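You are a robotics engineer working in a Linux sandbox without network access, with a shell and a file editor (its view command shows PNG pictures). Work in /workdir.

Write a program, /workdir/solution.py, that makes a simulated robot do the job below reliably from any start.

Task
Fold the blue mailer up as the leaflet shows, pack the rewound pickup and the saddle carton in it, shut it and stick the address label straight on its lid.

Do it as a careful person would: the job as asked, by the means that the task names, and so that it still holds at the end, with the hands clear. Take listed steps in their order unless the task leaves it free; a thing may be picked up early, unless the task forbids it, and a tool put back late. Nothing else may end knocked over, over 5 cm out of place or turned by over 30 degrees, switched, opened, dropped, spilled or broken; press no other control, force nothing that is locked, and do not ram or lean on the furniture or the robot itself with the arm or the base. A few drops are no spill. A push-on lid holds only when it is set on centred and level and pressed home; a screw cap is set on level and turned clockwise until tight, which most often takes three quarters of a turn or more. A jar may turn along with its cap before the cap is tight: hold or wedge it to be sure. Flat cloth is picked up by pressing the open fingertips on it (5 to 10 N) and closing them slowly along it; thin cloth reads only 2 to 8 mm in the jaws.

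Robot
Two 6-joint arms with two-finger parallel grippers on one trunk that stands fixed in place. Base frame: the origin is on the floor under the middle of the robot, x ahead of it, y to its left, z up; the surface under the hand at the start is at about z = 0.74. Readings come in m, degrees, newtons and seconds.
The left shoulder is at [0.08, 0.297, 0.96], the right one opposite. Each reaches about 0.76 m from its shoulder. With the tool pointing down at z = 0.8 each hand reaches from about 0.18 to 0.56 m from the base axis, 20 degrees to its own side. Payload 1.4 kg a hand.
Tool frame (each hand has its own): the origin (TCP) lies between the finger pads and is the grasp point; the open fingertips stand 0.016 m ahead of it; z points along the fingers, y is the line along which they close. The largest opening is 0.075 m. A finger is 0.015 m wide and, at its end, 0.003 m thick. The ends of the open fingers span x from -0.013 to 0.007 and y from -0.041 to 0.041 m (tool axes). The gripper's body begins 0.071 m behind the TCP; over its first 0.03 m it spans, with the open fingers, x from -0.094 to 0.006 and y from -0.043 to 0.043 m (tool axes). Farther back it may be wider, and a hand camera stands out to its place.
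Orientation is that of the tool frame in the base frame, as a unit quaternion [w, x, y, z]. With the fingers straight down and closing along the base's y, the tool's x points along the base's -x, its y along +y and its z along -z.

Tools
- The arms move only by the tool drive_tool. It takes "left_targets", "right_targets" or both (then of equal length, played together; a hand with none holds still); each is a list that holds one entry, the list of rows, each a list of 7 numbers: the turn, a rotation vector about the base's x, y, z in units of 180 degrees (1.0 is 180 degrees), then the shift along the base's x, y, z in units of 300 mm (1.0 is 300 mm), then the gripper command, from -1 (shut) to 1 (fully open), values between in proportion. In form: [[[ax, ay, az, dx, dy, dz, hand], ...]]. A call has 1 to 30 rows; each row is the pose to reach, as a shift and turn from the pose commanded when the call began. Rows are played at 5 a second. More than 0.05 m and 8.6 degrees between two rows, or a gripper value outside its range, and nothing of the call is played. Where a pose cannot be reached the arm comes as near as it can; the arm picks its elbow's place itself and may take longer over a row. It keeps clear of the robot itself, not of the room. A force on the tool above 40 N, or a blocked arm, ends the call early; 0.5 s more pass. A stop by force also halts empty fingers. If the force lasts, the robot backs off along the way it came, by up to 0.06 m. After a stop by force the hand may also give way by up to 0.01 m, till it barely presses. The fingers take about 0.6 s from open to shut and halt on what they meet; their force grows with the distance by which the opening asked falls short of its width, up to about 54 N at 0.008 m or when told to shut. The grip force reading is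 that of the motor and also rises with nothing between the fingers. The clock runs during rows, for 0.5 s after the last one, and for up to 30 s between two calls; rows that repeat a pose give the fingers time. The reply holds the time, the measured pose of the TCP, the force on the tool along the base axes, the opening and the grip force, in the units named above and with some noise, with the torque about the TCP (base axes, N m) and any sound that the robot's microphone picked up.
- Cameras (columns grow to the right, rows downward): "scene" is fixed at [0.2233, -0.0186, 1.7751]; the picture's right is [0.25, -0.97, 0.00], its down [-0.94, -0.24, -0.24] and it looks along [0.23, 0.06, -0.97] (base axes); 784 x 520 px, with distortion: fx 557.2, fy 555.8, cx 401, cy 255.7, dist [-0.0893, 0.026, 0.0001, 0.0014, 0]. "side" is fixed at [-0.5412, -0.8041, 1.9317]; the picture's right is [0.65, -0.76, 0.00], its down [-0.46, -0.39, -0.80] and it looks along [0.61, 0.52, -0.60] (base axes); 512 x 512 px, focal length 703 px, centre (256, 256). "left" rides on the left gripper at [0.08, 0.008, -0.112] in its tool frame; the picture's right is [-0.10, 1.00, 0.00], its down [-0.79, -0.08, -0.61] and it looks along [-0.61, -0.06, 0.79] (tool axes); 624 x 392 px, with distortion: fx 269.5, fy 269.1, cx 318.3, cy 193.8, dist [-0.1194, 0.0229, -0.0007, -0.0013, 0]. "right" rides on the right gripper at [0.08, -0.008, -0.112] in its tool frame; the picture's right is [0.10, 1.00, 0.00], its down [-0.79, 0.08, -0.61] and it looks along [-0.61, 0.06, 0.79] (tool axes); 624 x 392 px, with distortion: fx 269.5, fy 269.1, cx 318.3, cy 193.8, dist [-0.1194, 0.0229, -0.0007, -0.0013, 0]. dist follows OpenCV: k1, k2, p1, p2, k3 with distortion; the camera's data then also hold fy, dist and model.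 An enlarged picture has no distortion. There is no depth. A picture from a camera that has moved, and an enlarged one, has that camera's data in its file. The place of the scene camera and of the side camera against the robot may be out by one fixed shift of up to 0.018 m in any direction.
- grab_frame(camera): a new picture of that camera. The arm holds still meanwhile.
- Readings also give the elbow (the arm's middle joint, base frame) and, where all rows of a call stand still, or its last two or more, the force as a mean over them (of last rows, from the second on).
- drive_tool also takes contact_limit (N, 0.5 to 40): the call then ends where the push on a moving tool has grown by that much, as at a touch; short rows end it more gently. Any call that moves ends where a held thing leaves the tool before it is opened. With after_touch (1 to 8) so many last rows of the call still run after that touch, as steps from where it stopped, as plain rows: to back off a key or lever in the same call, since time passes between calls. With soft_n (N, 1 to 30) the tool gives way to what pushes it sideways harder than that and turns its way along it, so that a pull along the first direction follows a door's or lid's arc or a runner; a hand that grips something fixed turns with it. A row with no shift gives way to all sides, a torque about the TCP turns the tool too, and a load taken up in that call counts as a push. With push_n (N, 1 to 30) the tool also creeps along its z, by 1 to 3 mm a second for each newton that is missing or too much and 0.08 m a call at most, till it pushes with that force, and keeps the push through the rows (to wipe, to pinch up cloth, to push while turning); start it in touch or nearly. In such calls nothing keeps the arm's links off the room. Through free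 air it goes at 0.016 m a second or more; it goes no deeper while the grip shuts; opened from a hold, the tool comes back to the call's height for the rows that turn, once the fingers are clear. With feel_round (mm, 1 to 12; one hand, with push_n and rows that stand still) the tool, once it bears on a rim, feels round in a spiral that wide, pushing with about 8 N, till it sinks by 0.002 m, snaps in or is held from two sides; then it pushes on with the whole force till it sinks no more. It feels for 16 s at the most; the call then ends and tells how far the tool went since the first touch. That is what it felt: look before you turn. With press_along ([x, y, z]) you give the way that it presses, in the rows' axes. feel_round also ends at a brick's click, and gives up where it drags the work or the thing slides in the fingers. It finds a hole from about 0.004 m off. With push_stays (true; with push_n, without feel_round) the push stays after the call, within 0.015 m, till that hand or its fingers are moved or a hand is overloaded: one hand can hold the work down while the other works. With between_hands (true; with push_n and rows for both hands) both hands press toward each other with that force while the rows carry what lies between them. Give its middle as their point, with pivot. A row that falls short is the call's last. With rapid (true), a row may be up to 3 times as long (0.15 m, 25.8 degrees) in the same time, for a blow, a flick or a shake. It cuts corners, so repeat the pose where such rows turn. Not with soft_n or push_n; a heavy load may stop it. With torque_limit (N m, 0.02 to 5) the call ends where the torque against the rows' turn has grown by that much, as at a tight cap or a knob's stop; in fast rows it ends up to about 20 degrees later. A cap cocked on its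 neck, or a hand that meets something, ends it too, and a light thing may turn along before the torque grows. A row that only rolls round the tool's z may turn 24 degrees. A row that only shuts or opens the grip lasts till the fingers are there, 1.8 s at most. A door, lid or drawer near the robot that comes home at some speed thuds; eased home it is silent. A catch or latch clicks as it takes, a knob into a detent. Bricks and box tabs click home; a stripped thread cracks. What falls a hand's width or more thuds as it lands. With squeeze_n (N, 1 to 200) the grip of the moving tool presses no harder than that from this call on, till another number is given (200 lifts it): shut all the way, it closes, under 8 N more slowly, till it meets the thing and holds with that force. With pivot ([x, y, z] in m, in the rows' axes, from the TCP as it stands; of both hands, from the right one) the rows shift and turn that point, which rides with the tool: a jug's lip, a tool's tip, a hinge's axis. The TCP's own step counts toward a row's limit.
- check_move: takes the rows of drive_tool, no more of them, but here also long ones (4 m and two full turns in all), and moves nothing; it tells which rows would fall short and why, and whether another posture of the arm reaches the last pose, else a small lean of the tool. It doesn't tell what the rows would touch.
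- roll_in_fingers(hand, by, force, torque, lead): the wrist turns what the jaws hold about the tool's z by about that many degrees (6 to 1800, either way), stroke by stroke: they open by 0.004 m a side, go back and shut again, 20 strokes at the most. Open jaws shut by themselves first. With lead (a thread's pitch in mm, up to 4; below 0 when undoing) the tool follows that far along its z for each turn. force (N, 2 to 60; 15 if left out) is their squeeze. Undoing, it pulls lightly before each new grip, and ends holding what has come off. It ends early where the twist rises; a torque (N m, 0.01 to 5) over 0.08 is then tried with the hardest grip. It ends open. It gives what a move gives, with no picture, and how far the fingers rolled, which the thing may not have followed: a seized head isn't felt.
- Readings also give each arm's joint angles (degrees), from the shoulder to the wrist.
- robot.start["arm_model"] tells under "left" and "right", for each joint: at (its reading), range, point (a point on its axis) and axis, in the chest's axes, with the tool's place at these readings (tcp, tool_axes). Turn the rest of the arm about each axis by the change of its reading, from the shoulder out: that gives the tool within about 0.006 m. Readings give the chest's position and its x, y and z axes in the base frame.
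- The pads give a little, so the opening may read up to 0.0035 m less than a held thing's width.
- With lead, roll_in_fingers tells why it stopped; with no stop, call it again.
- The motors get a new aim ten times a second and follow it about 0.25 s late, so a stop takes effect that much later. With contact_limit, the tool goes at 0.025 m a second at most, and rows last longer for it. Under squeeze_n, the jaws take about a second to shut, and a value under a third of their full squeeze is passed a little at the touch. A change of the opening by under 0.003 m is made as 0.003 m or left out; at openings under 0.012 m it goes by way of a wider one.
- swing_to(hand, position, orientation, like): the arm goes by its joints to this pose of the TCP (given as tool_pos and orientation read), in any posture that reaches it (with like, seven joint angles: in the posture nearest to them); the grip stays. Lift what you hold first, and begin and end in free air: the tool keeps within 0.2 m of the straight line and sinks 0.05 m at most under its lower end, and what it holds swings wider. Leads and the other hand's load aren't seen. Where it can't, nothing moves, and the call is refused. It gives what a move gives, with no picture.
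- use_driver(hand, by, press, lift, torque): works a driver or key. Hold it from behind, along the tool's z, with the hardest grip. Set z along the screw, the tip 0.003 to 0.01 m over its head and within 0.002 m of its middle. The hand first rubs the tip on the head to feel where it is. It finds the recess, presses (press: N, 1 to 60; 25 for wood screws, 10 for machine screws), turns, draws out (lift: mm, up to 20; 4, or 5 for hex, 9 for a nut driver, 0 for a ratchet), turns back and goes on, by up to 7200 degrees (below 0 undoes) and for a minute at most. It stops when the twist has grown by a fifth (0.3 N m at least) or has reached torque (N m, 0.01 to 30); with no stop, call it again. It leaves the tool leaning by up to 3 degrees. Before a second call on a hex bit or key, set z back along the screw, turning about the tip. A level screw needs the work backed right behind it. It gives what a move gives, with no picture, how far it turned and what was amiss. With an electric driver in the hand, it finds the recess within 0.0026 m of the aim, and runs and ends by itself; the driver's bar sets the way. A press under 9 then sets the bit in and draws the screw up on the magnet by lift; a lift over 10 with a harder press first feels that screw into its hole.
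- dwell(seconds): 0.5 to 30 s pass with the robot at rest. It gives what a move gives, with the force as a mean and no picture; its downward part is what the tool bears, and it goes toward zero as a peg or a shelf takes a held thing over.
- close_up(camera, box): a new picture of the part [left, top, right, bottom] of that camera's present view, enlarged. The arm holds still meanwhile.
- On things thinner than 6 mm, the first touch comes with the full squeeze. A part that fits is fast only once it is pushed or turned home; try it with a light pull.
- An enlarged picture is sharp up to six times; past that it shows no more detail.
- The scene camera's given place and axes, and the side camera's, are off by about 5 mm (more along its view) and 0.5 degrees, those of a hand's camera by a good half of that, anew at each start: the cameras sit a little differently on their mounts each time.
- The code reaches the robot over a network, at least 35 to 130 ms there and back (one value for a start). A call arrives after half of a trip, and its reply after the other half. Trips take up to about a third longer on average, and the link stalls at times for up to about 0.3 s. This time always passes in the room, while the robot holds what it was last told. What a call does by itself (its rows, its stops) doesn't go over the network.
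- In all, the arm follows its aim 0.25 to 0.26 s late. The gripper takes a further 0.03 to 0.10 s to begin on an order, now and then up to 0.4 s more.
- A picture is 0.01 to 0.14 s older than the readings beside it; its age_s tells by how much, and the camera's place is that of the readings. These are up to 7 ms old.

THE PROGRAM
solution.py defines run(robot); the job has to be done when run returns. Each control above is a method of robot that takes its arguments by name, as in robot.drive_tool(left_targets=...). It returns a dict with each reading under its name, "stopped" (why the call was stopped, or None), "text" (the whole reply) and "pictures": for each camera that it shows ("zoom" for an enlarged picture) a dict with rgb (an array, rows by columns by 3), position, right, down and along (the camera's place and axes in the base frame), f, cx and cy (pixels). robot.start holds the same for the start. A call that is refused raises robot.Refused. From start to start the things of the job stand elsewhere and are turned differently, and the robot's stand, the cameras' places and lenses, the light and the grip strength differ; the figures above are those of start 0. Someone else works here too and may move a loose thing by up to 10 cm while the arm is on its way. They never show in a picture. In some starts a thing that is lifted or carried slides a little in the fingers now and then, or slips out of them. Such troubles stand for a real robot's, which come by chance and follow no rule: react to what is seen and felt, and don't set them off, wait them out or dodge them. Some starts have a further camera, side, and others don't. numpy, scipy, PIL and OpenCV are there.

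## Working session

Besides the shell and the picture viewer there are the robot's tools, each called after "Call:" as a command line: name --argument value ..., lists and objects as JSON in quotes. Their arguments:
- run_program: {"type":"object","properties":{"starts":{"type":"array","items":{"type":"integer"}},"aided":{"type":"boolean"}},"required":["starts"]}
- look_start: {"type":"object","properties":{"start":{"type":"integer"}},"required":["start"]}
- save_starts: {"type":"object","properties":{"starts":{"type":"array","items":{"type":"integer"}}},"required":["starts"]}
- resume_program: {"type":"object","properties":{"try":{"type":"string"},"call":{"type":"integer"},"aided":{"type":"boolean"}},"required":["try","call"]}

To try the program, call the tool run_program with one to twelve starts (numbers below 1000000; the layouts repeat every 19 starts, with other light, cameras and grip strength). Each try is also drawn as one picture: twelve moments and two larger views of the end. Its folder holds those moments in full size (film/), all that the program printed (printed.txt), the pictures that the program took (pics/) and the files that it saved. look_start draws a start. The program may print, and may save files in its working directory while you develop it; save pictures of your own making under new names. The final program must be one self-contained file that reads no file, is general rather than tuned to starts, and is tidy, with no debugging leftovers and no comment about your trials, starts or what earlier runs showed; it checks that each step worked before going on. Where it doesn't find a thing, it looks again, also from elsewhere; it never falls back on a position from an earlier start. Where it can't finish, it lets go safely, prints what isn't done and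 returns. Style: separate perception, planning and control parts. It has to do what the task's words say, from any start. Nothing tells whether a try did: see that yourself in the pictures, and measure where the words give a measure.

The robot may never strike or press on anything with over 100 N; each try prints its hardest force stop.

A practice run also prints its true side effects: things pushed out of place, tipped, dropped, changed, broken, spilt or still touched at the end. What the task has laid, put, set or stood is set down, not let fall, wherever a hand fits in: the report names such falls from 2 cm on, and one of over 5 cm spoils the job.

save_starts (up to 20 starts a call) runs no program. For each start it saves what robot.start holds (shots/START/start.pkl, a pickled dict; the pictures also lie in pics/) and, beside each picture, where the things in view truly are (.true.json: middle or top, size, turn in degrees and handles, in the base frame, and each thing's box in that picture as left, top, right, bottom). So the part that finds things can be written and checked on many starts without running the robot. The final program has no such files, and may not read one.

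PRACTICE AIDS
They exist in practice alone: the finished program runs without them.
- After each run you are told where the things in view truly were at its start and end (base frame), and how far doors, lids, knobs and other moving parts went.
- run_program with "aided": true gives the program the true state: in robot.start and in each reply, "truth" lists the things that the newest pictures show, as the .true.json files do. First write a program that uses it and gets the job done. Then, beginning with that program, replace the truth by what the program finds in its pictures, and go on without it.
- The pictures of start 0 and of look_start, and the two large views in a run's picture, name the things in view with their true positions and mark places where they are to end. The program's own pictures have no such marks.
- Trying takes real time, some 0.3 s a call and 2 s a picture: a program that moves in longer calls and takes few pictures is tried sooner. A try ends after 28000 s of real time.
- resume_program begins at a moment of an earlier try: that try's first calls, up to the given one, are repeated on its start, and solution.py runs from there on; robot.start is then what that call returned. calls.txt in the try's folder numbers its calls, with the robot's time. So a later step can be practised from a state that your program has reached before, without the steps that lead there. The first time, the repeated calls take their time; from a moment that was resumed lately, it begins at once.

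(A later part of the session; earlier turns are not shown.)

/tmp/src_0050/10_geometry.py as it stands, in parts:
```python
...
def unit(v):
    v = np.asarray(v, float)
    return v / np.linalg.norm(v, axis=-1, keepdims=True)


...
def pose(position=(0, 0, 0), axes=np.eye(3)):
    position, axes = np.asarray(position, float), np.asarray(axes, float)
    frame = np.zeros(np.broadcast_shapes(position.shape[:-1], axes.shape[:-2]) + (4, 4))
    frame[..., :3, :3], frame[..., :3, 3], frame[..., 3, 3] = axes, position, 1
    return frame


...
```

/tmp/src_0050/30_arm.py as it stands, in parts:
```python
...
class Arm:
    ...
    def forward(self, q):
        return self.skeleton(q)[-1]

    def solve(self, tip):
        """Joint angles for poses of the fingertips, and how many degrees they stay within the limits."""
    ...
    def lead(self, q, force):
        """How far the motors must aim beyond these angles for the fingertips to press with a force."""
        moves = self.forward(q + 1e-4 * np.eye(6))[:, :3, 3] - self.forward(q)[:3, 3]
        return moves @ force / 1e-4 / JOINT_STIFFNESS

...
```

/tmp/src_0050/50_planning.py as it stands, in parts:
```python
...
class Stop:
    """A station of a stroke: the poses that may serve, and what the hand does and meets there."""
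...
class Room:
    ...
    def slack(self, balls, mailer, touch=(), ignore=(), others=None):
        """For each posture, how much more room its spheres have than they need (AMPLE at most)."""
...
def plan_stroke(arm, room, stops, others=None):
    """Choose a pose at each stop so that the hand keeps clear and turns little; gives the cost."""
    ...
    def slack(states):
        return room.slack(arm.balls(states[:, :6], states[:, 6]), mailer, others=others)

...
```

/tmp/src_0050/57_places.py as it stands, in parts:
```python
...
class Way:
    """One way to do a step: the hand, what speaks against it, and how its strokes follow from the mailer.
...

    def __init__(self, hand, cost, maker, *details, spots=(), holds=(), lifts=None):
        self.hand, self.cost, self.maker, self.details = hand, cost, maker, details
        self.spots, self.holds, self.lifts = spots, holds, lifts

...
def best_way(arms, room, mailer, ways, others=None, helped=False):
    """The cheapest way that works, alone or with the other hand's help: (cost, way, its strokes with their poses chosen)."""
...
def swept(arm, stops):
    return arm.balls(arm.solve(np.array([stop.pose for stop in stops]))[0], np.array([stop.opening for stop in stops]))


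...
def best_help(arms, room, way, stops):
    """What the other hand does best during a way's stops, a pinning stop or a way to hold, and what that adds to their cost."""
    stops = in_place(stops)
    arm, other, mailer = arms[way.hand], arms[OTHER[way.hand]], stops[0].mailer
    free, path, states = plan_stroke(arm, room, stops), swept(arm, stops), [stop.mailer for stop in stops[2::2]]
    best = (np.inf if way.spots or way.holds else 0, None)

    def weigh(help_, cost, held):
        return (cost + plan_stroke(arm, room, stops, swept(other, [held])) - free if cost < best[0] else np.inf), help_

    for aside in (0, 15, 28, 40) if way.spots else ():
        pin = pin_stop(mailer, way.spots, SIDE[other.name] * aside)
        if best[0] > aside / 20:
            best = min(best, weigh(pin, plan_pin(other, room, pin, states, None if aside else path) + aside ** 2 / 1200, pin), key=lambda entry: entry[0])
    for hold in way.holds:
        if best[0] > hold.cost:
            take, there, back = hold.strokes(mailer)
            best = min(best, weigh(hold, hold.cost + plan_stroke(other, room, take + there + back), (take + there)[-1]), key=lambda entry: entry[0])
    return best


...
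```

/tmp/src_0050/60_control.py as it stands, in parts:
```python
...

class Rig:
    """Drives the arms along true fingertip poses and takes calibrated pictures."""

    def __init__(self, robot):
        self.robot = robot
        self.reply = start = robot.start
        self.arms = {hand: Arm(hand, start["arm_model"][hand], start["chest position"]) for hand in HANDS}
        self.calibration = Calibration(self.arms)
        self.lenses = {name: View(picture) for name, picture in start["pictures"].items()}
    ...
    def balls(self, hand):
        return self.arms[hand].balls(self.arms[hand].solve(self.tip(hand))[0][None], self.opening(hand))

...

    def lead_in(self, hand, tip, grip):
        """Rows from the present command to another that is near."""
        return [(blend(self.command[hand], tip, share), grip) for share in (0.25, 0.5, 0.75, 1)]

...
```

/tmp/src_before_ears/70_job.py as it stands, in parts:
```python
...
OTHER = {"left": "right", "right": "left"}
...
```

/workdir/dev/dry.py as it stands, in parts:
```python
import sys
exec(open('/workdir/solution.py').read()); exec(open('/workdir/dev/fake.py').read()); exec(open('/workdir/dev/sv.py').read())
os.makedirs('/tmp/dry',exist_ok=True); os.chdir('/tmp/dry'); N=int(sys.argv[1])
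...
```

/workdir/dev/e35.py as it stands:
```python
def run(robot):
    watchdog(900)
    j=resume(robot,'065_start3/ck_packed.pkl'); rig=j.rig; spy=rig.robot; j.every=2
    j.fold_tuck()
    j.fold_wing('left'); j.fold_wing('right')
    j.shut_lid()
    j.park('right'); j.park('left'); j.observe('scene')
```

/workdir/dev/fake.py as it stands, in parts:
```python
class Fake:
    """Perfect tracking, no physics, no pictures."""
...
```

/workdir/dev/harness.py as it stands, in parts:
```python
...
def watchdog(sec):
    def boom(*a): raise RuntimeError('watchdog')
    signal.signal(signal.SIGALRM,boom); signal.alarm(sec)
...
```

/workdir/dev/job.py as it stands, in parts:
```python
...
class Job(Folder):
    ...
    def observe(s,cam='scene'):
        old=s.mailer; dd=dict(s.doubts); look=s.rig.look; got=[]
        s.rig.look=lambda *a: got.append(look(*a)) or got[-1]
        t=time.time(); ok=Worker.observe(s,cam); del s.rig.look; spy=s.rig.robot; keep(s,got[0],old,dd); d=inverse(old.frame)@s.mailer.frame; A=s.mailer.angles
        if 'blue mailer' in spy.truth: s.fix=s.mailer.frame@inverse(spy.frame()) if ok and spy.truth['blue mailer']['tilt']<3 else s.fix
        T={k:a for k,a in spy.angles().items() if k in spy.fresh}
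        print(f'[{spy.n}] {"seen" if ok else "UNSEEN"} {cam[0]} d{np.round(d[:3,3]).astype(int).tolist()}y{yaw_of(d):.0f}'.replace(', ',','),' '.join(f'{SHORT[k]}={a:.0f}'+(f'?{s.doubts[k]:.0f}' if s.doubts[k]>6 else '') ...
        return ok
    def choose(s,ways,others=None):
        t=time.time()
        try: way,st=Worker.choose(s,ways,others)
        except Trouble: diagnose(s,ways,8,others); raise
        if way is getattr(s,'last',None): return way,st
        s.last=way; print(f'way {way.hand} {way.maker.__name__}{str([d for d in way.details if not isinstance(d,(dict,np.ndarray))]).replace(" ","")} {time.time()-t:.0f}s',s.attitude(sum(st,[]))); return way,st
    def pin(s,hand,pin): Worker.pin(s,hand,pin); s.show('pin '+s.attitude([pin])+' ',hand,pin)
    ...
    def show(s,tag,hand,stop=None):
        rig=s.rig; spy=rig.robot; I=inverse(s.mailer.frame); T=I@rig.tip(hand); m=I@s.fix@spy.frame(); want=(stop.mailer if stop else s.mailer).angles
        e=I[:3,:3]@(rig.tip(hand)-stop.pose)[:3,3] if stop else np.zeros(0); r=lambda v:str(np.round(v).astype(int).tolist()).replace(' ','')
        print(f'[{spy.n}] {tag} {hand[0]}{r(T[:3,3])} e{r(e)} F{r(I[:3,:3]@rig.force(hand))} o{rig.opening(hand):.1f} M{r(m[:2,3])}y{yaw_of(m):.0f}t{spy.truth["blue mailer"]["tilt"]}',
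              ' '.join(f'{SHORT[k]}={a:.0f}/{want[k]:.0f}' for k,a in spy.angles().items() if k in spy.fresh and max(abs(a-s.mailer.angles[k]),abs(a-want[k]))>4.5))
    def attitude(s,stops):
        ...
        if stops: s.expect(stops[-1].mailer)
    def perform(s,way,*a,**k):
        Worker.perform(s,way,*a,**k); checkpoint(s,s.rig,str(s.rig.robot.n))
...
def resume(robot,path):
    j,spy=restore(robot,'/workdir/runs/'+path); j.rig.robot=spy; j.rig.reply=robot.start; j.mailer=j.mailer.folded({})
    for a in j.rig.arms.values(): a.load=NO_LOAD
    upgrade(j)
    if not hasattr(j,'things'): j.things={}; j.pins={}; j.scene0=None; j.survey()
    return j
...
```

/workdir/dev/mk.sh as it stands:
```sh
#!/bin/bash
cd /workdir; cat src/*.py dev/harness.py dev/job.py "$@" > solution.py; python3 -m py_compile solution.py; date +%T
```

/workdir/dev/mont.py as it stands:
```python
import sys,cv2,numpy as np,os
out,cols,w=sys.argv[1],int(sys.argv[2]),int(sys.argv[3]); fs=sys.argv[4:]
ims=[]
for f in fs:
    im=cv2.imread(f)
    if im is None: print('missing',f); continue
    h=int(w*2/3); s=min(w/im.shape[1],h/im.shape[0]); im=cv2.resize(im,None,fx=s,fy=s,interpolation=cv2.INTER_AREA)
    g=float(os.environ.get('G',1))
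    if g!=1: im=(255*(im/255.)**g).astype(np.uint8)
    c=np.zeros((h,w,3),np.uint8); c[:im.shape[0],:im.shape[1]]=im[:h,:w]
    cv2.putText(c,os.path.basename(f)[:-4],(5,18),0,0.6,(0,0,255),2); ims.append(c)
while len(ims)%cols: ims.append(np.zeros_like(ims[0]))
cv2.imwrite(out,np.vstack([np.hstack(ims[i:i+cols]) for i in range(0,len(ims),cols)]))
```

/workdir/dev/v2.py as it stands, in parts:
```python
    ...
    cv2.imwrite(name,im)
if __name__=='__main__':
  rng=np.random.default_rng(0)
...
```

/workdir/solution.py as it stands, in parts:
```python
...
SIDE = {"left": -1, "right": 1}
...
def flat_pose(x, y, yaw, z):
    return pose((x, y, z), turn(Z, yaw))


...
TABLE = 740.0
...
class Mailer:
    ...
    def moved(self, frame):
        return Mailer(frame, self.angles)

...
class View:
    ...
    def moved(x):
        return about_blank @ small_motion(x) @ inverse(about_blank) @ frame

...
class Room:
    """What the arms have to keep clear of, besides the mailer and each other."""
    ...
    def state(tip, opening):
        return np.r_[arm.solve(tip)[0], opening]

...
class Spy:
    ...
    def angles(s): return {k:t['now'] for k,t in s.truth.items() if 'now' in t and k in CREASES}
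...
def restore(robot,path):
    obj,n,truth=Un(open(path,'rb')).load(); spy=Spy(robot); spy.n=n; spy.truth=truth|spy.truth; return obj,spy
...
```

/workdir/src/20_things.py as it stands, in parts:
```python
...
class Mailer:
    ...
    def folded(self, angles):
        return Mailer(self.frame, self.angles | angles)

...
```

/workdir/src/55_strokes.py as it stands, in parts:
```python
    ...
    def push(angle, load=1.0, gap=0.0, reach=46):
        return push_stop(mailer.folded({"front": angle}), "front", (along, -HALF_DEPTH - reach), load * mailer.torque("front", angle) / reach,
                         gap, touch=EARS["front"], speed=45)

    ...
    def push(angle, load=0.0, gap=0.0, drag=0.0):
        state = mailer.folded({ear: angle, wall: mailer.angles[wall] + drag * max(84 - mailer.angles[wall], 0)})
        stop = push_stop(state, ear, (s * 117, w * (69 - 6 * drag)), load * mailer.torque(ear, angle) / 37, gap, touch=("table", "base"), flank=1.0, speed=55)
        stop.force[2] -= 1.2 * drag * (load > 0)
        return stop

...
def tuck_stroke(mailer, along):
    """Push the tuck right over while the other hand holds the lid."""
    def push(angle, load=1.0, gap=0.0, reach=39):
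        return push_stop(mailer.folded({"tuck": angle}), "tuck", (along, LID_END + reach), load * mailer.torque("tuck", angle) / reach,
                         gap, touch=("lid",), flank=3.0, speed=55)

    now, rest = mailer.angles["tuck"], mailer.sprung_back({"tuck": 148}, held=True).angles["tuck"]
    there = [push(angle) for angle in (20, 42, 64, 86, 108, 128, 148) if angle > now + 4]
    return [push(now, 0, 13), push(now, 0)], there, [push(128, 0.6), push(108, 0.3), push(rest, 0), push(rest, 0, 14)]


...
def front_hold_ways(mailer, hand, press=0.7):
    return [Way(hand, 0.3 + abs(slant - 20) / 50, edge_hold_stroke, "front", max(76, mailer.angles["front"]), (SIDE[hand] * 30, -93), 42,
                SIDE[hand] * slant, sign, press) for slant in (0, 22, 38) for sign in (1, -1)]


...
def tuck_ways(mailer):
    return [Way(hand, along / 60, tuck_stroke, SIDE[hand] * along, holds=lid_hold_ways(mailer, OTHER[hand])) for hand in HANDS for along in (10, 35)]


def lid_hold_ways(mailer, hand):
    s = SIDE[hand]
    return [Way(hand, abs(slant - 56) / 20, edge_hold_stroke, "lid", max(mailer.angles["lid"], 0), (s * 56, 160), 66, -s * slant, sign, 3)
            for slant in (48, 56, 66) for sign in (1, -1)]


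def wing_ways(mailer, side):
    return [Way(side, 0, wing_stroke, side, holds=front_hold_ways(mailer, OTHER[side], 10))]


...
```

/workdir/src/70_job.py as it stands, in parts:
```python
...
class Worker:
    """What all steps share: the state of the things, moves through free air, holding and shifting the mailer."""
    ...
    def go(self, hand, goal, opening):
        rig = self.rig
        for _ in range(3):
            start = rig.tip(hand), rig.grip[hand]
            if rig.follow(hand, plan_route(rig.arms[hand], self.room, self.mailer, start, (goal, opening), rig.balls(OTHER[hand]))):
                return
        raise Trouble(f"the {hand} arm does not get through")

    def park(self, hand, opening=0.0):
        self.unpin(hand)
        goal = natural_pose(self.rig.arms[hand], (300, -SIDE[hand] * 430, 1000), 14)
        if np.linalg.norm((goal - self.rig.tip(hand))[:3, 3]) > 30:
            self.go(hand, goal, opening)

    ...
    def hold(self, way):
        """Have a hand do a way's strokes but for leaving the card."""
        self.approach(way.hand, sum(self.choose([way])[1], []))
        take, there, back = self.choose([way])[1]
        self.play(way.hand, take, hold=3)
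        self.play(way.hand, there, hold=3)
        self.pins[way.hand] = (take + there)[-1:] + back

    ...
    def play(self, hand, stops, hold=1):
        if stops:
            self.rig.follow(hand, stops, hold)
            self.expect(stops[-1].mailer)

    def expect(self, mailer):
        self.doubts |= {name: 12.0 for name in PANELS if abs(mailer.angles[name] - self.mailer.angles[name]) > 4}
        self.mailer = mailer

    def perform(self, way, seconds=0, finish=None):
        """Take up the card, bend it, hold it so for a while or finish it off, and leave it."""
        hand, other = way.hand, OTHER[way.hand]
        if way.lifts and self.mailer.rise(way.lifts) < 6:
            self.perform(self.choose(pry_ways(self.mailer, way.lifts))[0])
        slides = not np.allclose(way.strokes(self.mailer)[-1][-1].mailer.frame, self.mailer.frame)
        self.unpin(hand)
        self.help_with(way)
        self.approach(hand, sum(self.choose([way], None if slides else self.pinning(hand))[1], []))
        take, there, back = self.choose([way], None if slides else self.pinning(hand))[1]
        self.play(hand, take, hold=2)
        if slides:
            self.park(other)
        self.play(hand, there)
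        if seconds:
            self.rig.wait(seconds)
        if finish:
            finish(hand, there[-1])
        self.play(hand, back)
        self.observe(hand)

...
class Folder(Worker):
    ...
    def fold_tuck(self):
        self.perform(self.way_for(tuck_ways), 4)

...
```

Call:
resume_program --try "065_start3" --call 261 --aided true

```text
start 3: the program ran to its end; ended at 889 s after 68 calls; force stops 0; side effects: none; picture: runs/066_start3/film.png
truly, at the start (base frame, m): blue mailer middle [0.355, -0.138, 0.741], turned -66.0 degrees; rewound pickup middle [0.29, 0.15, 0.748], turned 126.0 degrees; blue mailer inside top [0.358, -0.136, 0.743], turned -66.0 degrees; saddle carton middle [0.476, 0.147, 0.748], turned 41.0 degrees; address label middle [0.341, -0.446, 0.815], turned -94.0 degrees; blue mailer right front ear middle [0.325, -0.263, 0.741], turned to -0.0 degrees (shut 90.0, open 0.0); blue mailer front wall middle [0.282, -0.171, 0.741], turned to 0.0 degrees (shut 90.0, open 0.0); blue mailer right outer wall middle [0.401, -0.24, 0.741], turned to -0.0 degrees (shut 90.0, open 0.0); blue mailer right wall top middle [0.414, -0.27, 0.741], turned to -0.0 degrees (shut 90.0, open 0.0); blue mailer right inner wall middle [0.427, -0.298, 0.741], turned to -0.0 degrees (shut 90.0, open 0.0); label feeder middle [0.383, -0.45, 0.777], turned -94.0 degrees; blue mailer right back ear middle [0.469, -0.198, 0.741], turned to 0.0 degrees (shut 90.0, open 0.0); blue mailer left front ear middle [0.241, -0.077, 0.741], turned to -0.0 degrees (shut 90.0, open 0.0); blue mailer back wall middle [0.428, -0.104, 0.741], turned to -0.0 degrees (shut 90.0, open 0.0); blue mailer left outer wall middle [0.309, -0.035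, 0.741], turned to -0.0 degrees (shut 90.0, open 0.0); blue mailer left wall top middle [0.295, -0.006, 0.741], turned to -0.0 degrees (shut 90.0, open 0.0)
truly, at the end (base frame, m): blue mailer middle [0.216, -0.144, 0.741], turned -90.0 degrees; rewound pickup middle [0.204, -0.143, 0.752], turned 90.0 degrees; blue mailer inside top [0.22, -0.144, 0.743], turned -90.0 degrees; saddle carton middle [0.242, -0.144, 0.751], turned -88.0 degrees; address label middle [0.341, -0.446, 0.815], turned -94.0 degrees; blue mailer right lid wing middle [0.264, -0.237, 0.85], turned to 0.1 degrees (shut 90.0, open 0.0); label feeder middle [0.383, -0.45, 0.777], turned -94.0 degrees; blue mailer tuck flap middle [0.255, -0.144, 0.924], turned to 12.6 degrees (shut 90.0, open 0.0); blue mailer right wall top middle [0.216, -0.224, 0.8], turned to 79.8 degrees (shut 90.0, open 0.0); machine head middle [0.359, -0.591, 0.763], turned -86.0 degrees; blue mailer right outer wall middle [0.216, -0.227, 0.771], turned to 89.6 degrees (shut 90.0, open 0.0); blue mailer right inner wall middle [0.216, -0.22, 0.773], turned to 99.4 degrees (shut 90.0, open 0.0); blue mailer lid middle [0.264, -0.144, 0.849], turned to 1.5 degrees (shut 90.0, open 0.0); blue mailer right front ear middle [0.187, -0.224, 0.769], turned to 89.5 degrees (shut 90.0, open 0.0); machine head middle [0.359, -0.645, 0.763], turned -96.0 degrees; blue mailer back wall middle [0.267, -0.144, 0.771], turned to 91.3 degrees (shut 90.0, open 0.0)
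truly, parts that move: blue mailer right front ear turns from 90 (shut) to 0 (open) degrees: -0 at the start, -0 to 89.5 on the way, 89.5 at the end; blue mailer front wall turns from 90 (shut) to 0 (open) degrees: 0 at the start, 0 to 89.6 on the way, 89.6 at the end; blue mailer right outer wall turns from 90 (shut) to 0 (open) degrees: -0 at the start, -0 to 89.6 on the way, 89.6 at the end; blue mailer right wall top turns from 90 (shut) to 0 (open) degrees: -0 at the start, -0 to 79.8 on the way, 79.8 at the end; blue mailer right inner wall turns from 90 (shut) to 0 (open) degrees: -0 at the start, -0 to 99.5 on the way, 99.4 at the end; blue mailer right back ear turns from 90 (shut) to 0 (open) degrees: 0 at the start, 0 to 89.5 on the way, 89.5 at the end; blue mailer left front ear turns from 90 (shut) to 0 (open) degrees: -0 at the start, -0 to 89.4 on the way, 89.4 at the end; blue mailer back wall turns from 90 (shut) to 0 (open) degrees: -0 at the start, -0 to 91.3 on the way, 91.3 at the end
2/88 tuck=12/143
[305] 2/7 r[97,22,100] e[-6,-5,-2] F[2,2,0] o0.0 M[-9,-159]y-11t0 ri=99/90 lid=2/8 lw=2/88 rw=-0/45 tuck=12/143
[306] 4/7 r[62,14,107] e[-11,-3,1] F[1,3,0] o0.0 M[-9,-159]y-11t0 ri=99/90 lw=2/88 rw=-0/95 tuck=12/143
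[307] 6/7 r[42,36,112] e[-4,6,5] F[0,1,0] o0.0 M[-9,-159]y-11t0 ri=99/90 lid=2/-4 lw=2/88 rw=0/138 tuck=12/143
[308] 7/7 r[41,47,110] e[1,8,4] F[0,-1,0] o0.0 M[-9,-159]y-11t0 ri=99/90 lid=2/-5 lw=2/88 rw=0/155 tuck=12/143
[310] 2/4 r[60,15,106] e[-5,-2,0] F[-1,0,-2] o0.0 M[-8,-164]y-14t0 ri=99/90 lid=2/-0 lw=2/88 rw=0/108 tuck=12/143
[311] 4/4 r[92,17,107] e[-1,-1,2] F[-4,-4,1] o0.0 M[-8,-164]y-14t0 ri=99/90 lid=2/-0 lw=2/88 rw=0/88 tuck=12/143
[312] UNSEEN r d[0,0,0]y0 front=90 back=89 tuck=143!12 lfe=90 lbe=90 lo=90 lt=90 li=90 lw=88?12!2 rfe=90 rbe=90 ro=90 rt=90 ri=90!99 rw=88?12!0
CK 312 312
way right shut_stroke[0,-1] 0s 0@-180c-180 4@-90c-180 0@90c180 20@-90c-180 40@-90c-180 0@-180c-180
[316] UNSEEN r d[0,0,0]y0 front=90 back=89 tuck=143!12 lfe=90 lbe=90 lo=90 lt=90 li=90 lw=88?12!2 rfe=90 rbe=90 ro=90 rt=90!80 ri=90!99 rw=88?12!0
[317] 2/3 r[-2,32,133] e[-2,2,4] F[0,1,1] o71.6 M[-9,-164]y-13t0 rt=80/90 ri=99/90 lw=2/88 rw=0/88 tuck=12/143
[318] 3/3 r[-1,21,128] e[-1,0,-1] F[0,2,0] o71.6 M[-9,-164]y-13t0 rt=80/90 ri=99/90 lw=2/88 rw=0/88 tuck=12/143
[319] 2/11 r[-1,-23,116] e[-1,-7,-3] F[1,3,1] o71.6 M[-9,-164]y-13t0 rt=80/90 ri=99/90 lid=2/30 lw=2/88 rw=0/88 tuck=12/143
[320] 4/11 r[-1,-24,107] e[-1,-7,-3] F[0,-2,0] o44.6 M[-9,-164]y-13t0 rt=80/90 ri=99/90 lid=2/46 lw=2/88 rw=0/88 tuck=12/90
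[321] 6/11 r[-1,-20,97] e[-1,-8,-5] F[0,2,1] o30.6 M[-9,-164]y-13t0 rt=80/90 ri=99/90 lid=2/49 lw=2/88 rw=0/88 tuck=12/124
[322] 8/11 r[-2,-25,75] e[-2,-1,-1] F[1,-1,2] o30.6 M[-9,-164]y-13t0 rt=80/90 ri=99/90 lid=9/70 lw=1/88 rw=0/88 tuck=16/122
[323] 10/11 r[2,-57,63] e[2,-7,-4] F[-1,1,-3] o72.4 M[-9,-175]y-17t3 rt=80/90 ri=99/90 lid=4/78 lw=1/88 rw=0/88 tuck=13/96
[324] 11/11 r[5,-65,51] e[5,-12,-11] F[-1,1,0] o72.4 M[-9,-175]y-17t0 rt=80/90 ri=99/90 lid=2/90 lw=1/88 rw=0/88 tuck=13/90
[326] 2/2 r[0,-56,85] e[0,-3,-2] F[0,-1,-1] o72.4 M[-9,-175]y-17t0 rt=80/90 ri=99/90 lid=2/90 lw=1/88 rw=0/88 tuck=13/90
[327] UNSEEN r d[0,0,0]y0 front=90 back=89 lid=90?12!2 tuck=90?12!13 lfe=90 lbe=90 lo=90 lt=90 li=90 lw=88?12!1 rfe=90 rbe=90 ro=90 rt=90!80 ri=90!99 rw=88?12!0
CK 327 327
[329] UNSEEN s d[0,0,0]y0 front=90 back=89 lid=90?12!2 tuck=90?12!13 lfe=90 lbe=90 lo=90 lt=90 li=90 lw=88?12 rfe=90 rbe=90 ro=90 rt=90!80 ri=90!99 rw=88?12!0
```

```bash
cd /workdir; head -32 runs/066_start3/printed.txt | cut -c1-200 | sed 's/rt=80\/90 //; s/ri=99\/90 //; s/lfe=90 lbe=90 lo=90 lt=90 li=90//'; ls runs/066_start3/pics
```

```text
way left edge_hold_stroke['lid',np.float64(1.57346478017394),(-56,160),66,56,-1,3] 0s 56@-180c179
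[263] seen l d[1,5,0]y-0 front=91 back=88  rfe=90 rbe=90 ro=90 rt=90!80 ri=90
[264] 2/4 l[-87,54,131] e[-4,0,2] F[-2,-1,0] o43.9 M[0,0]y0t0 rt=80/90
[265] 4/4 l[-58,54,114] e[-2,-1,4] F[0,-1,1] o2.2 M[0,2]y0t0 rt=80/90
[266] 1/1 l[-59,54,113] e[-3,0,3] F[-1,-1,5] o2.2 M[1,3]y0t0 rt=80/90
way right tuck_stroke[10] 0s 12@-90c-158
[268] seen r d[-1,1,0]y0 front=90 back=89  rfe=90 rbe=90 ro=90 rt=90!80 ri=90
[269] 2/2 r[8,63,197] e[-2,1,-1] F[0,3,2] o0.0 M[0,0]y0t0 rt=80/90
[270] 2/7 r[10,43,196] e[0,14,4] F[0,4,1] o0.0 M[0,-2]y-1t0 tuck=15/42
[271] 4/7 r[10,39,182] e[0,26,18] F[1,5,8] o0.0 M[0,-2]y-1t0 tuck=27/86
[272] 6/7 r[9,56,166] e[-1,37,28] F[0,-3,8] o0.0 M[0,-2]y-1t0 tuck=27/128
[273] 7/7 r[9,73,154] e[-1,46,26] F[0,3,5] o0.0 M[0,-2]y-1t0 tuck=24/148
[275] 2/4 r[11,43,155] e[1,29,6] F[0,3,0] o0.0 M[0,-16]y-4t0 tuck=29/108
[276] 4/4 r[11,29,181] e[1,14,0] F[0,2,-1] o0.0 M[1,-17]y-4t0 tuck=23/83
[277] seen r d[2,-19,2]y-4 front=90 back=89 tuck=143!23  rfe=90 rbe=90 ro=90 rt=90!80 ri=90 rw=4
CK 277 277
way right edge_hold_stroke['front',np.float64(89.65761858143424),(30,-93),42,22,-1,10] 0s 22@-1c0
[280] UNSEEN r d[0,0,0]y0 front=90 back=89 lid=-0!8 tuck=143!13  rfe=90 rbe=90 ro=90 rt=90!80 ri=90!99 rw=4
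[281] 2/4 r[37,-45,68] e[0,6,6] F[0,0,2] o44.3 M[-8,-136]y-19t0 lid=7/-0 tuck=13/143
[282] 4/4 r[28,-50,45] e[-2,2,2] F[1,0,1] o0.0 M[-11,-143]y-16t0 tuck=13/143
[283] 1/1 r[34,-67,29] e[4,-15,-14] F[-1,1,2] o0.0 M[-12,-150]y-13t0 ri=99/90
way left wing_stroke['left'] 0s 36@150c-48 36@170c-51 36@-170c-50 48@-150c-50 60@-140c-47 60@-140c-47
[285] UNSEEN l d[0,0,0]y0 front=90 back=89 lid=-0!4 tuck=143  rfe=90 rbe=90 ro=90 rt=90!80 ri=90!99 rw=4
[286] 2/2 l[-111,61,106] e[-2,0,1] F[1,3,0] o0.0 M[-12,-150]y-13t0 ri=99/90
[287] 2/7 l[-102,23,104] e[0,-4,2] F[1,2,-1] o0.0 M[-12,-150]y-13t0 lw=1/45
[288] 4/7 l[-64,23,119] e[11,6,13] F[2,2,0] o0.0 M[-12,-150]y-13t0 lw=1/95
[289] 6/7 l[-42,45,132] e[4,15,25] F[-1,0,3] o0.0 M[-10,-153]y-14t0 lid=3/-4 lw=1/138
[290] 7/7 l[-43,55,122] e[-3,16,15] F[1,0,1] o0.0 M[-8,-153]y-14t0 lid=3/-5 lw=1/155
[292] 2/4 l[-68,19,109] e[-3,1,3] F[0,0,-4] o0.0 M[-8,-153]y-14t0 lid=3/-0 lw=1/108
[293] 4/4 l[-95,19,108] e[-1,1,2] F[2,0,0] o0.0 M[-8,-153]y-14t0 lid=3/-0 lw=1/88
[294] UNSEEN l d[0,0,0]y0 front=90 back=89 tuck=143  lw=88?12!1 rfe=90 rbe=90 ro=90 rt=90!80 ri=90!99 rw=4
CK 294 294
316_zoom.json
316_zoom.png
318_left.json
318_left.png
323_right.json
323_right.png
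333_right.json
333_right.png
336_right.json
336_right.png
341_left.json
341_left.png
351_left.json
351_left.png
355_left.json
355_left.png
360_right.json
360_right.png
370_right.json
370_right.png
374_right.json
374_right.png
386_right.json
386_right.png
388_zoom.json
388_zoom.png
```

```bash
cd /workdir; cd runs/066_start3; G=0.7 python3 ../../dev/mont.py /tmp/m.png 2 620 pics/318_left.png pics/323_right.png pics/333_right.png pics/336_right.png
```

```text
(no output)
```

View /tmp/m.png

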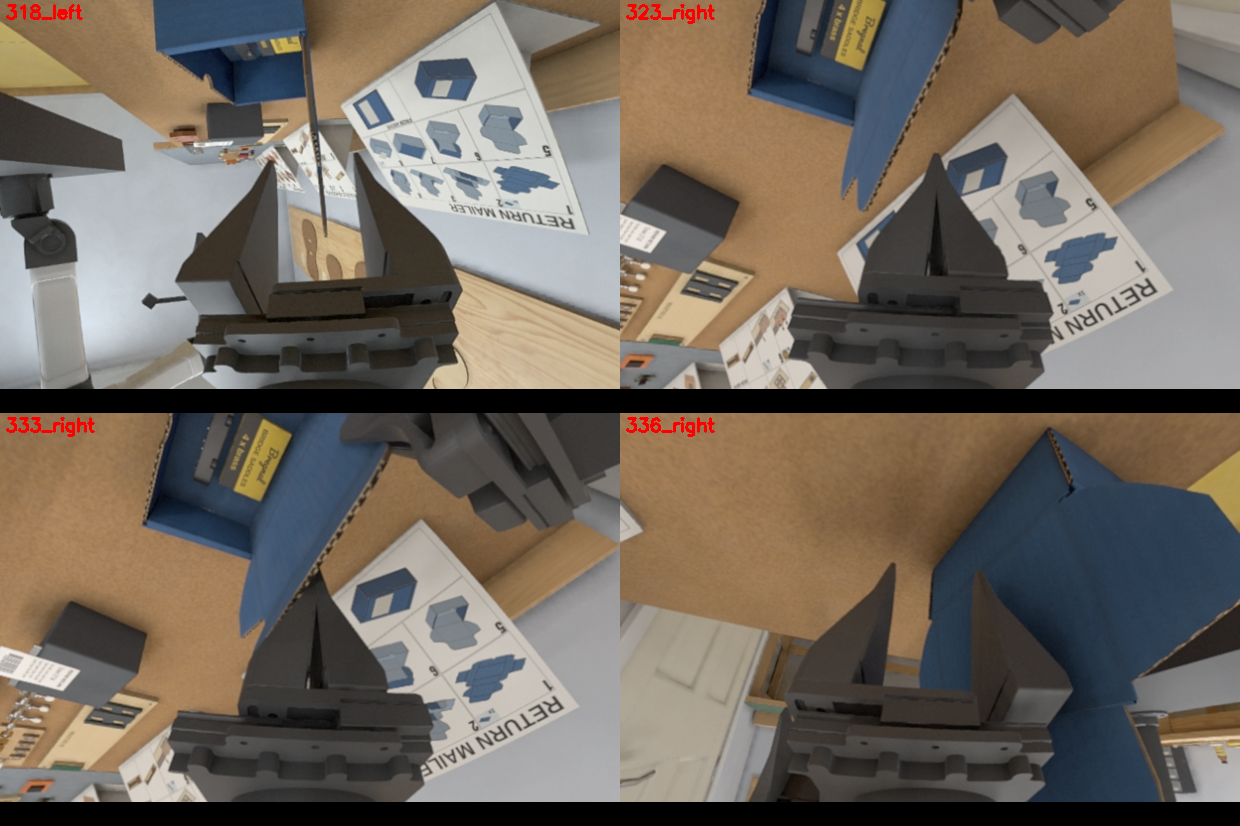

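```bash
cd /workdir; python3 - <<'E'
p='src/57_places.py'; s=open(p).read()
s=s.replace('''            best = min(best, weigh(hold, hold.cost + plan_stroke(other, room, take + there + back), (take + there)[-1]), key=lambda entry: entry[0])
''','''            held = (take + there)[-1]
            cost = hold.cost + plan_stroke(other, room, take + there + back)
            clear = all(room.slack(swept(other, [held]), state, held.touch, held.ignore)[0] > -3 for state in states)
            best = min(best, weigh(hold, cost if clear else np.inf, held), key=lambda entry: entry[0])
''')
open(p,'w').write(s)
p='src/55_strokes.py'; s=open(p).read()
s=s.replace('''(s * 56, 160), 66, -s * slant, sign, 3)
            for slant in (48, 56, 66) for sign in (1, -1)]''','''(s * 56, 160), 66, -s * slant, -s, 3)
            for slant in (40, 48, 56, 66)]''')
open(p,'w').write(s)
p='dev/job.py'; s=open(p).read()
s=s.replace('''        return ok
    def choose''','''        if getattr(s,'cheat',0): s.mailer=s.mailer.folded({k:a for k,a in T.items() if k not in s.fast})
        return ok
    def choose''')
s=s.replace("if k in spy.fresh and max(","if k in spy.fresh and k not in s.fast and max(")
s=s.replace("for k,a in A.items() if abs(a)>3.5 or abs(T.get(k,a)-a)>4))","for k,a in A.items() if k not in s.fast and (abs(a)>3.5 or abs(T.get(k,a)-a)>4)))")
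s=s.replace("[d for d in way.details if not isinstance(d,(dict,np.ndarray))]).replace(\" \",\"\")","[round(float(d)) if isinstance(d,float) else d for d in way.details if not isinstance(d,(dict,np.ndarray))]).replace(\" \",\"\")")
open(p,'w').write(s)
E
sed -i 's/j.every=2/j.every=2; j.cheat=1/' dev/e35.py
dev/mk.sh dev/e35.py; timeout 500 python3 dev/dry.py 3 2>&1 | cut -c1-220 | tail -40
```

```text
00:58:39
cost inf
l [-10] 13 0.4
r [10] 13 0.3
slide to [360. -80.] -80 from [402.8 -95.3] -69
way left strokes[] 0s 22@-176c179 22@179c174 22@173c168
way_for inf 19s
way right edge_hold_stroke['lid',2,(56,160),66,-56,-1,3] 0s 56@-0c-179
way left tuck_stroke[-10] 0s 24@180c156 12@180c157
cost inf
l ['left'] 13 1.0
Traceback (most recent call last):
  File "/workdir/dev/dry.py", line 21, in <module>
    f=Fake(N); run(f); print('sim s',f.rows/5)
               ~~~^^^
  File "<string>", line 2313, in run
  File "<string>", line 2121, in fold_wing
  File "<string>", line 2251, in way_for
  File "<string>", line 1958, in way_for
Trouble: no place for the mailer where the card can be reached
```

```bash
cd /workdir; cp /tmp/src_0050/57_places.py src/57_places.py; python3 - <<'E'
p='src/55_strokes.py'; s=open(p).read()
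a=s.index('def lid_hold_ways'); b=s.index('def wing_ways')
s=s[:a]+'''def lid_hold_ways(mailer, hand):
    """The lid is gripped across a flat wing, the fingers slanting so that their heel stays clear of the tuck."""
    s = SIDE[hand]
    return [Way(hand, abs(slant - 56) / 40, edge_hold_stroke, "lid", max(mailer.angles["lid"], 0), (s * 59, 155), 70, -s * slant, sign, 3)
            for slant, sign in ((40, -s), (52, -s), (64, -s), (74, s), (82, s))]


'''+s[b:]
open(p,'w').write(s)
E
cat > dev/t2.py <<'E'
exec(open('/workdir/solution.py').read()); exec(open('/workdir/dev/fake.py').read())
j,spy=restore(Fake(3),'/workdir/runs/065_start3/ck_packed.pkl'); arms=j.rig.arms; room=Room()
base=j.mailer.folded({'lid':1})
def fmap(title,ways_of,state,helped=False,ys=(-120,-40,40)):
    print(title)
    for y in ys:
        for x in (280,340,400,440):
            row=[]
            for yaw in (-130,-110,-90,-70,-50):
                m=state.moved(flat_pose(x,y,yaw,TABLE)); ws=ways_of(m); c,w,_=best_way(arms,room,m,ws,helped=helped)
                row.append(f'{c:4.1f}{w.hand[0]}{ws.index(w):<2d}' if w else '   -   ')
            print(x,f'{y:4d}',' '.join(row))
import sys
if __name__=='__main__':
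    fmap('lid hold',lambda m:lid_hold_ways(m,'left')+lid_hold_ways(m,'right'),base)
E
dev/mk.sh dev/e35.py; time python3 dev/t2.py;  timeout 500 python3 dev/dry.py 3 2>&1 | cut -c1-220 | tail -40
```

```text
01:01:46
lid hold
280 -120  2.4l0   1.4r6   1.4r6   1.6r6     -   
340 -120    -     1.4r6   1.4r6   1.9r5   2.2l3 
400 -120  1.9r8   1.6r6   1.4r6   1.9l3   1.9l3 
440 -120  1.8r8   1.8r6   1.4r6   1.9l3   1.9l3 
280  -40  2.2l0   1.6l1   1.4r6   1.4r6   2.3r5 
340  -40    -     1.6l1   1.4r6   1.5r6     -   
400  -40  2.3r8   1.9l1   1.4r6   1.9l3   2.1l3 
440  -40  1.8r8   1.9r8   1.4r6   1.9l3   1.9l3 
280   40  2.4l0   1.6l1   1.6l1   1.4r6   2.0r5 
340   40    -     1.7l1   1.6l1   1.4r6     -   
400   40  2.0r8   1.8r8   1.6l1   1.7r6   2.5l3 
440   40  1.8r8   1.8r8   1.6l1   2.1l3   2.0l3 
way left edge_hold_stroke['lid',2,(-59,155),70,74,-1,3] 0s 74@-180c178
way right tuck_stroke[10] 0s 12@-45c1
way right edge_hold_stroke['front',88,(30,-93),42,0,1,10] 0s 2@-90c180
way left wing_stroke['left'] 0s 36@150c-73 36@170c-73 36@-170c-70 48@-150c-65 60@-150c-64 48@-150c-65
way left edge_hold_stroke['front',88,(-30,-93),42,-22,1,10] 0s 22@-176c179
way right wing_stroke['right'] 0s 48@-15c154 36@-10c155
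way right shut_stroke[0,-1] 0s 0@-180c-180 4@-90c180 0@90c180 20@-90c-180 40@-90c-180 0@-180c-180
sim s 114.0
real	0m2.935s
user	0m3.017s
sys	0m0.085s
```

Call:
resume_program --try "065_start3" --call 261 --aided true

```text
start 3: the program crashed; ended at 758 s after 19 calls; force stops 0; side effects: ret box flap is still touched; picture: runs/067_start3/film.png
truly, at the start (base frame, m): blue mailer middle [0.355, -0.138, 0.741], turned -66.0 degrees; rewound pickup middle [0.29, 0.15, 0.748], turned 126.0 degrees; blue mailer inside top [0.358, -0.136, 0.743], turned -66.0 degrees; saddle carton middle [0.476, 0.147, 0.748], turned 41.0 degrees; address label middle [0.341, -0.446, 0.815], turned -94.0 degrees; blue mailer right front ear middle [0.325, -0.263, 0.741], turned to -0.0 degrees (shut 90.0, open 0.0); blue mailer front wall middle [0.282, -0.171, 0.741], turned to 0.0 degrees (shut 90.0, open 0.0); blue mailer right outer wall middle [0.401, -0.24, 0.741], turned to -0.0 degrees (shut 90.0, open 0.0); blue mailer right wall top middle [0.414, -0.27, 0.741], turned to -0.0 degrees (shut 90.0, open 0.0); blue mailer right inner wall middle [0.427, -0.298, 0.741], turned to -0.0 degrees (shut 90.0, open 0.0); label feeder middle [0.383, -0.45, 0.777], turned -94.0 degrees; blue mailer right back ear middle [0.469, -0.198, 0.741], turned to 0.0 degrees (shut 90.0, open 0.0); blue mailer left front ear middle [0.241, -0.077, 0.741], turned to -0.0 degrees (shut 90.0, open 0.0); blue mailer back wall middle [0.428, -0.104, 0.741], turned to -0.0 degrees (shut 90.0, open 0.0); blue mailer left outer wall middle [0.309, -0.035, 0.741], turned to -0.0 degrees (shut 90.0, open 0.0); blue mailer left wall top middle [0.295, -0.006, 0.741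], turned to -0.0 degrees (shut 90.0, open 0.0)
truly, at the end (base frame, m): blue mailer middle [0.363, -0.128, 0.741], turned -76.0 degrees; rewound pickup middle [0.345, -0.133, 0.752], turned 107.0 degrees; blue mailer inside top [0.366, -0.127, 0.743], turned -76.0 degrees; saddle carton middle [0.383, -0.123, 0.751], turned -74.0 degrees; address label middle [0.341, -0.446, 0.815], turned -94.0 degrees; blue mailer tuck flap middle [0.293, -0.146, 0.821], turned to 15.8 degrees (shut 90.0, open 0.0); blue mailer lid middle [0.364, -0.127, 0.811], turned to 75.7 degrees (shut 90.0, open 0.0); blue mailer right wall top middle [0.383, -0.206, 0.799], turned to 91.6 degrees (shut 90.0, open 0.0); blue mailer right lid wing middle [0.388, -0.216, 0.818], turned to -20.2 degrees (shut 90.0, open 0.0); blue mailer front wall middle [0.312, -0.141, 0.77], turned to 89.5 degrees (shut 90.0, open 0.0); blue mailer right inner wall middle [0.382, -0.202, 0.771], turned to 87.7 degrees (shut 90.0, open 0.0); blue mailer right outer wall middle [0.383, -0.209, 0.771], turned to 89.4 degrees (shut 90.0, open 0.0); blue mailer back wall middle [0.412, -0.115, 0.771], turned to 91.2 degrees (shut 90.0, open 0.0); blue mailer left lid wing middle [0.342, -0.038, 0.817], turned to -16.2 degrees (shut 90.0, open 0.0); blue mailer left wall top middle [0.343, -0.05, 0.799], turned to 94.9 degrees (shut 90.0, open 0.0); blue mailer left front ear middle [0.314, -0.057, 0.769], turned to 89.4 degrees (shut 90.0, open 0.0)
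truly, parts that move: blue mailer right front ear turns from 90 (shut) to 0 (open) degrees: -0 at the start, -0 to 89.4 on the way, 89.4 at the end; blue mailer front wall turns from 90 (shut) to 0 (open) degrees: 0 at the start, 0 to 89.5 on the way, 89.5 at the end; blue mailer right outer wall turns from 90 (shut) to 0 (open) degrees: -0 at the start, -0 to 89.6 on the way, 89.4 at the end; blue mailer right wall top turns from 90 (shut) to 0 (open) degrees: -0 at the start, -0 to 91.6 on the way, 91.6 at the end; blue mailer right inner wall turns from 90 (shut) to 0 (open) degrees: -0 at the start, -0 to 99.4 on the way, 87.7 at the end; blue mailer right back ear turns from 90 (shut) to 0 (open) degrees: 0 at the start, 0 to 0 on the way, 0 at the end; blue mailer left front ear turns from 90 (shut) to 0 (open) degrees: -0 at the start, -0 to 89.4 on the way, 89.4 at the end; blue mailer back wall turns from 90 (shut) to 0 (open) degrees: -0 at the start, -0 to 91.2 on the way, 91.2 at the end
6 back=88
[264] 2/4 l[-96,52,117] e[-3,0,3] F[-1,-1,1] o43.9 M[0,0]y-0t0 
[265] 4/4 l[-61,53,108] e[-2,2,4] F[0,-1,0] o2.2 M[0,1]y-1t0 
[266] 1/1 l[-62,53,107] e[-3,2,3] F[0,0,5] o2.2 M[0,1]y-1t0 
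way right tuck_stroke[10] 1s 12@-45c1
[268] seen r d[-3,0,0]y1 front=92 back=89
[269] 2/2 r[11,56,198] e[1,0,0] F[-1,3,1] o0.0 M[0,0]y-0t0 
[270] 2/7 r[11,37,197] e[1,12,7] F[0,4,3] o0.0 M[-1,-4]y-2t0 tuck=12/42
[271] 4/7 r[10,34,177] e[0,24,13] F[1,4,6] o0.0 M[-1,-4]y-2t0 tuck=23/86
[272] 6/7 r[7,50,152] e[-3,32,15] F[0,-1,4] o0.0 M[-1,-4]y-2t0 tuck=29/128
[273] 7/7 r[7,64,149] e[-3,38,22] F[1,-2,4] o0.0 M[-1,-4]y-2t0 tuck=21/148
[275] 2/4 r[8,36,151] e[-2,24,2] F[0,5,0] o0.0 M[-1,-15]y-4t0 tuck=29/108
[276] 4/4 r[10,25,180] e[0,13,0] F[-1,2,-2] o0.0 M[0,-16]y-4t0 tuck=20/83
[277] seen r d[0,-17,0]y-4 front=92 back=90 tuck=22
CK 277 277
way right edge_hold_stroke['front',89,(30,-93),42,38,-1,10] 0s 38@-1c0
[280] UNSEEN r d[0,0,0]y0 front=89 back=91 lid=1!76 tuck=20!16 lw=2!-16 rw=-0!-20
r ['front', 89.4, (30, -93), 42, 38, -1, 10] 9 0=tuck:-5b12 1=lid:-7b27 2=tuck:-13b47 3=lid:-13b47 4=lid:-13b47 5=lid:-13b47 6=tuck:-13b47
Traceback (most recent call last):
  File "solution.py", line 2311, in run
    j.fold_wing('left'); j.fold_wing('right')
    ~~~~~~~~~~~^^^^^^^^
  File "solution.py", line 2119, in fold_wing
    self.perform(self.way_for(functools.partial(wing_ways, side=side)), 4)
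    ~~~~~~~~~~~~^^^^^^^^^^^^^^^^^^^^^^^^^^^^^^^^^^^^^^^^^^^^^^^^^^^^^^^^^^
  File "solution.py", line 2245, in perform
    Worker.perform(s,way,*a,**k); checkpoint(s,s.rig,str(s.rig.robot.n))
    ~~~~~~~~~~~~~~^^^^^^^^^^^^^^
  File "solution.py", line 1997, in perform
    self.help_with(way)
    ~~~~~~~~~~~~~~^^^^^
  File "solution.py", line 1918, in help_with
    self.pin(hand, help_) if way.spots else self.hold(help_)
                                            ~~~~~~~~~^^^^^^^
  File "solution.py", line 1929, in hold
    take, there, back = self.choose([way])[1]
                        ~~~~~~~~~~~^^^^^^^
  File "solution.py", line 2217, in choose
    try: way,st=Worker.choose(s,ways,others)
                ~~~~~~~~~~~~~^^^^^^^^^^^^^^^
  File "solution.py", line 1942, in choose
    raise Trouble("no way to reach the card")
<run_path>.Trouble: no way to reach the card
```

```bash
cd /workdir; python3 - <<'E'
p='src/60_control.py'; s=open(p).read()
s=s.replace('''    def lead_in(self''','''    def push(self, hand, stops):
        """Follow stops that press on the card; where the fingers lag, press harder until they get there."""
        arm, more = self.arms[hand], 0.0
        for stop in stops:
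            way, force, q = unit(stop.force), np.linalg.norm(stop.force), arm.solve(stop.pose)[0]
            give = (arm.forward(q + arm.lead(q, way)) - stop.pose)[:3, 3] @ way
            for _ in range(4):
                pressed = np.clip(force + more, 0, HARDEST_PUSH)
                self.follow(hand, [Stop(stop.pose, stop.mailer, stop.opening, pressed * way, speed=stop.speed)], hold=0)
                lag = (stop.pose - self.tip(hand))[:3, 3] @ way
                more = pressed - force + 0.9 * lag / give
                if lag < 3 or pressed == HARDEST_PUSH:
                    break

    def lead_in(self''')
s=s.replace('''class Rig:''','''HARDEST_PUSH = 8.5


class Rig:''')
open(p,'w').write(s)
p='src/57_places.py'; s=open(p).read()
s=s.replace("spots=(), holds=(), lifts=None):","spots=(), holds=(), lifts=None, pushes=False):")
s=s.replace("self.spots, self.holds, self.lifts = spots, holds, lifts","self.spots, self.holds, self.lifts, self.pushes = spots, holds, lifts, pushes")
open(p,'w').write(s)
p='src/70_job.py'; s=open(p).read()
s=s.replace('''        self.play(hand, there)
        if seconds:''','''        self.push(hand, there) if way.pushes else self.play(hand, there)
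        if seconds:''')
s=s.replace('''    def expect(self''','''    def push(self, hand, stops):
        self.rig.push(hand, stops)
        self.expect(stops[-1].mailer)

    def expect(self''')
s=s.replace('''        for _ in range(3):
            start = rig.tip(hand), rig.grip[hand]
''','''        for _ in range(3):
            self.come_free(hand)
            start = rig.tip(hand), rig.grip[hand]
''')
s=s.replace('''    def park(self''','''    def come_free(self, hand):
        """Draw the fingers back if they may be touching the card."""
        rig, arm = self.rig, self.rig.arms[hand]
        tip = rig.tip(hand)
        if self.room.slack(rig.balls(hand), self.mailer)[0] < -1:
            poses = np.array([pose(away * unit(up * Z - tip[:3, 2])) @ tip for away in (20, 40, 60) for up in (0, 1)])
            q, reach = arm.solve(poses)
            slack = np.where(reach > 2, self.room.slack(arm.balls(q, rig.grip[hand]), self.mailer, others=rig.balls(OTHER[hand])), -99)
            if slack.max() > -1:
                rig.follow(hand, [Stop(poses[np.argmax(np.minimum(slack, 4))], self.mailer, rig.grip[hand])])

    def park(self''')
open(p,'w').write(s)
p='src/55_strokes.py'; s=open(p).read()
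s=s.replace("holds=lid_hold_ways(mailer, OTHER[hand]))","holds=lid_hold_ways(mailer, OTHER[hand]), pushes=True)")
s=s.replace("wing_stroke, side, holds=front_hold_ways(mailer, OTHER[side], 10))","wing_stroke, side, holds=front_hold_ways(mailer, OTHER[side], 10), pushes=True)")
s=s.replace("for angle in (20, 42, 64, 86, 108, 128, 148) if","for angle in (15, 32, 50, 68, 86, 108, 128, 148) if")
open(p,'w').write(s)
p='dev/job.py'; s=open(p).read()
s=s.replace('''    def perform(s,way''','''    def push(s,hand,stops):
        f=s.rig.follow; got=[]
        def follow(h,st,*a,**k):
            r=f(h,st,*a,**k)
            if s.every<9 or st[0].pose is stops[-1].pose: s.show(f'push {np.linalg.norm(st[0].force):.1f}N',h,st[0])
            return r
        s.rig.follow=follow
        try: Worker.push(s,hand,stops)
        finally: del s.rig.follow
    def perform(s,way''')
open(p,'w').write(s)
E
cat > dev/e35.py <<'E'
def run(robot):
    watchdog(900)
    j=resume(robot,'065_start3/ck_packed.pkl'); rig=j.rig; spy=rig.robot; j.every=4; j.cheat=1
    j.fold_tuck()
E
dev/mk.sh dev/e35.py; timeout 500 python3 dev/dry.py 3 2>&1 | cut -c1-220 | tail -40
```

```text
01:05:01
way left edge_hold_stroke['lid',2,(-59,155),70,74,-1,3] 0s 74@-180c178
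way right tuck_stroke[10] 0s 12@-45c1
sim s 22.2
```

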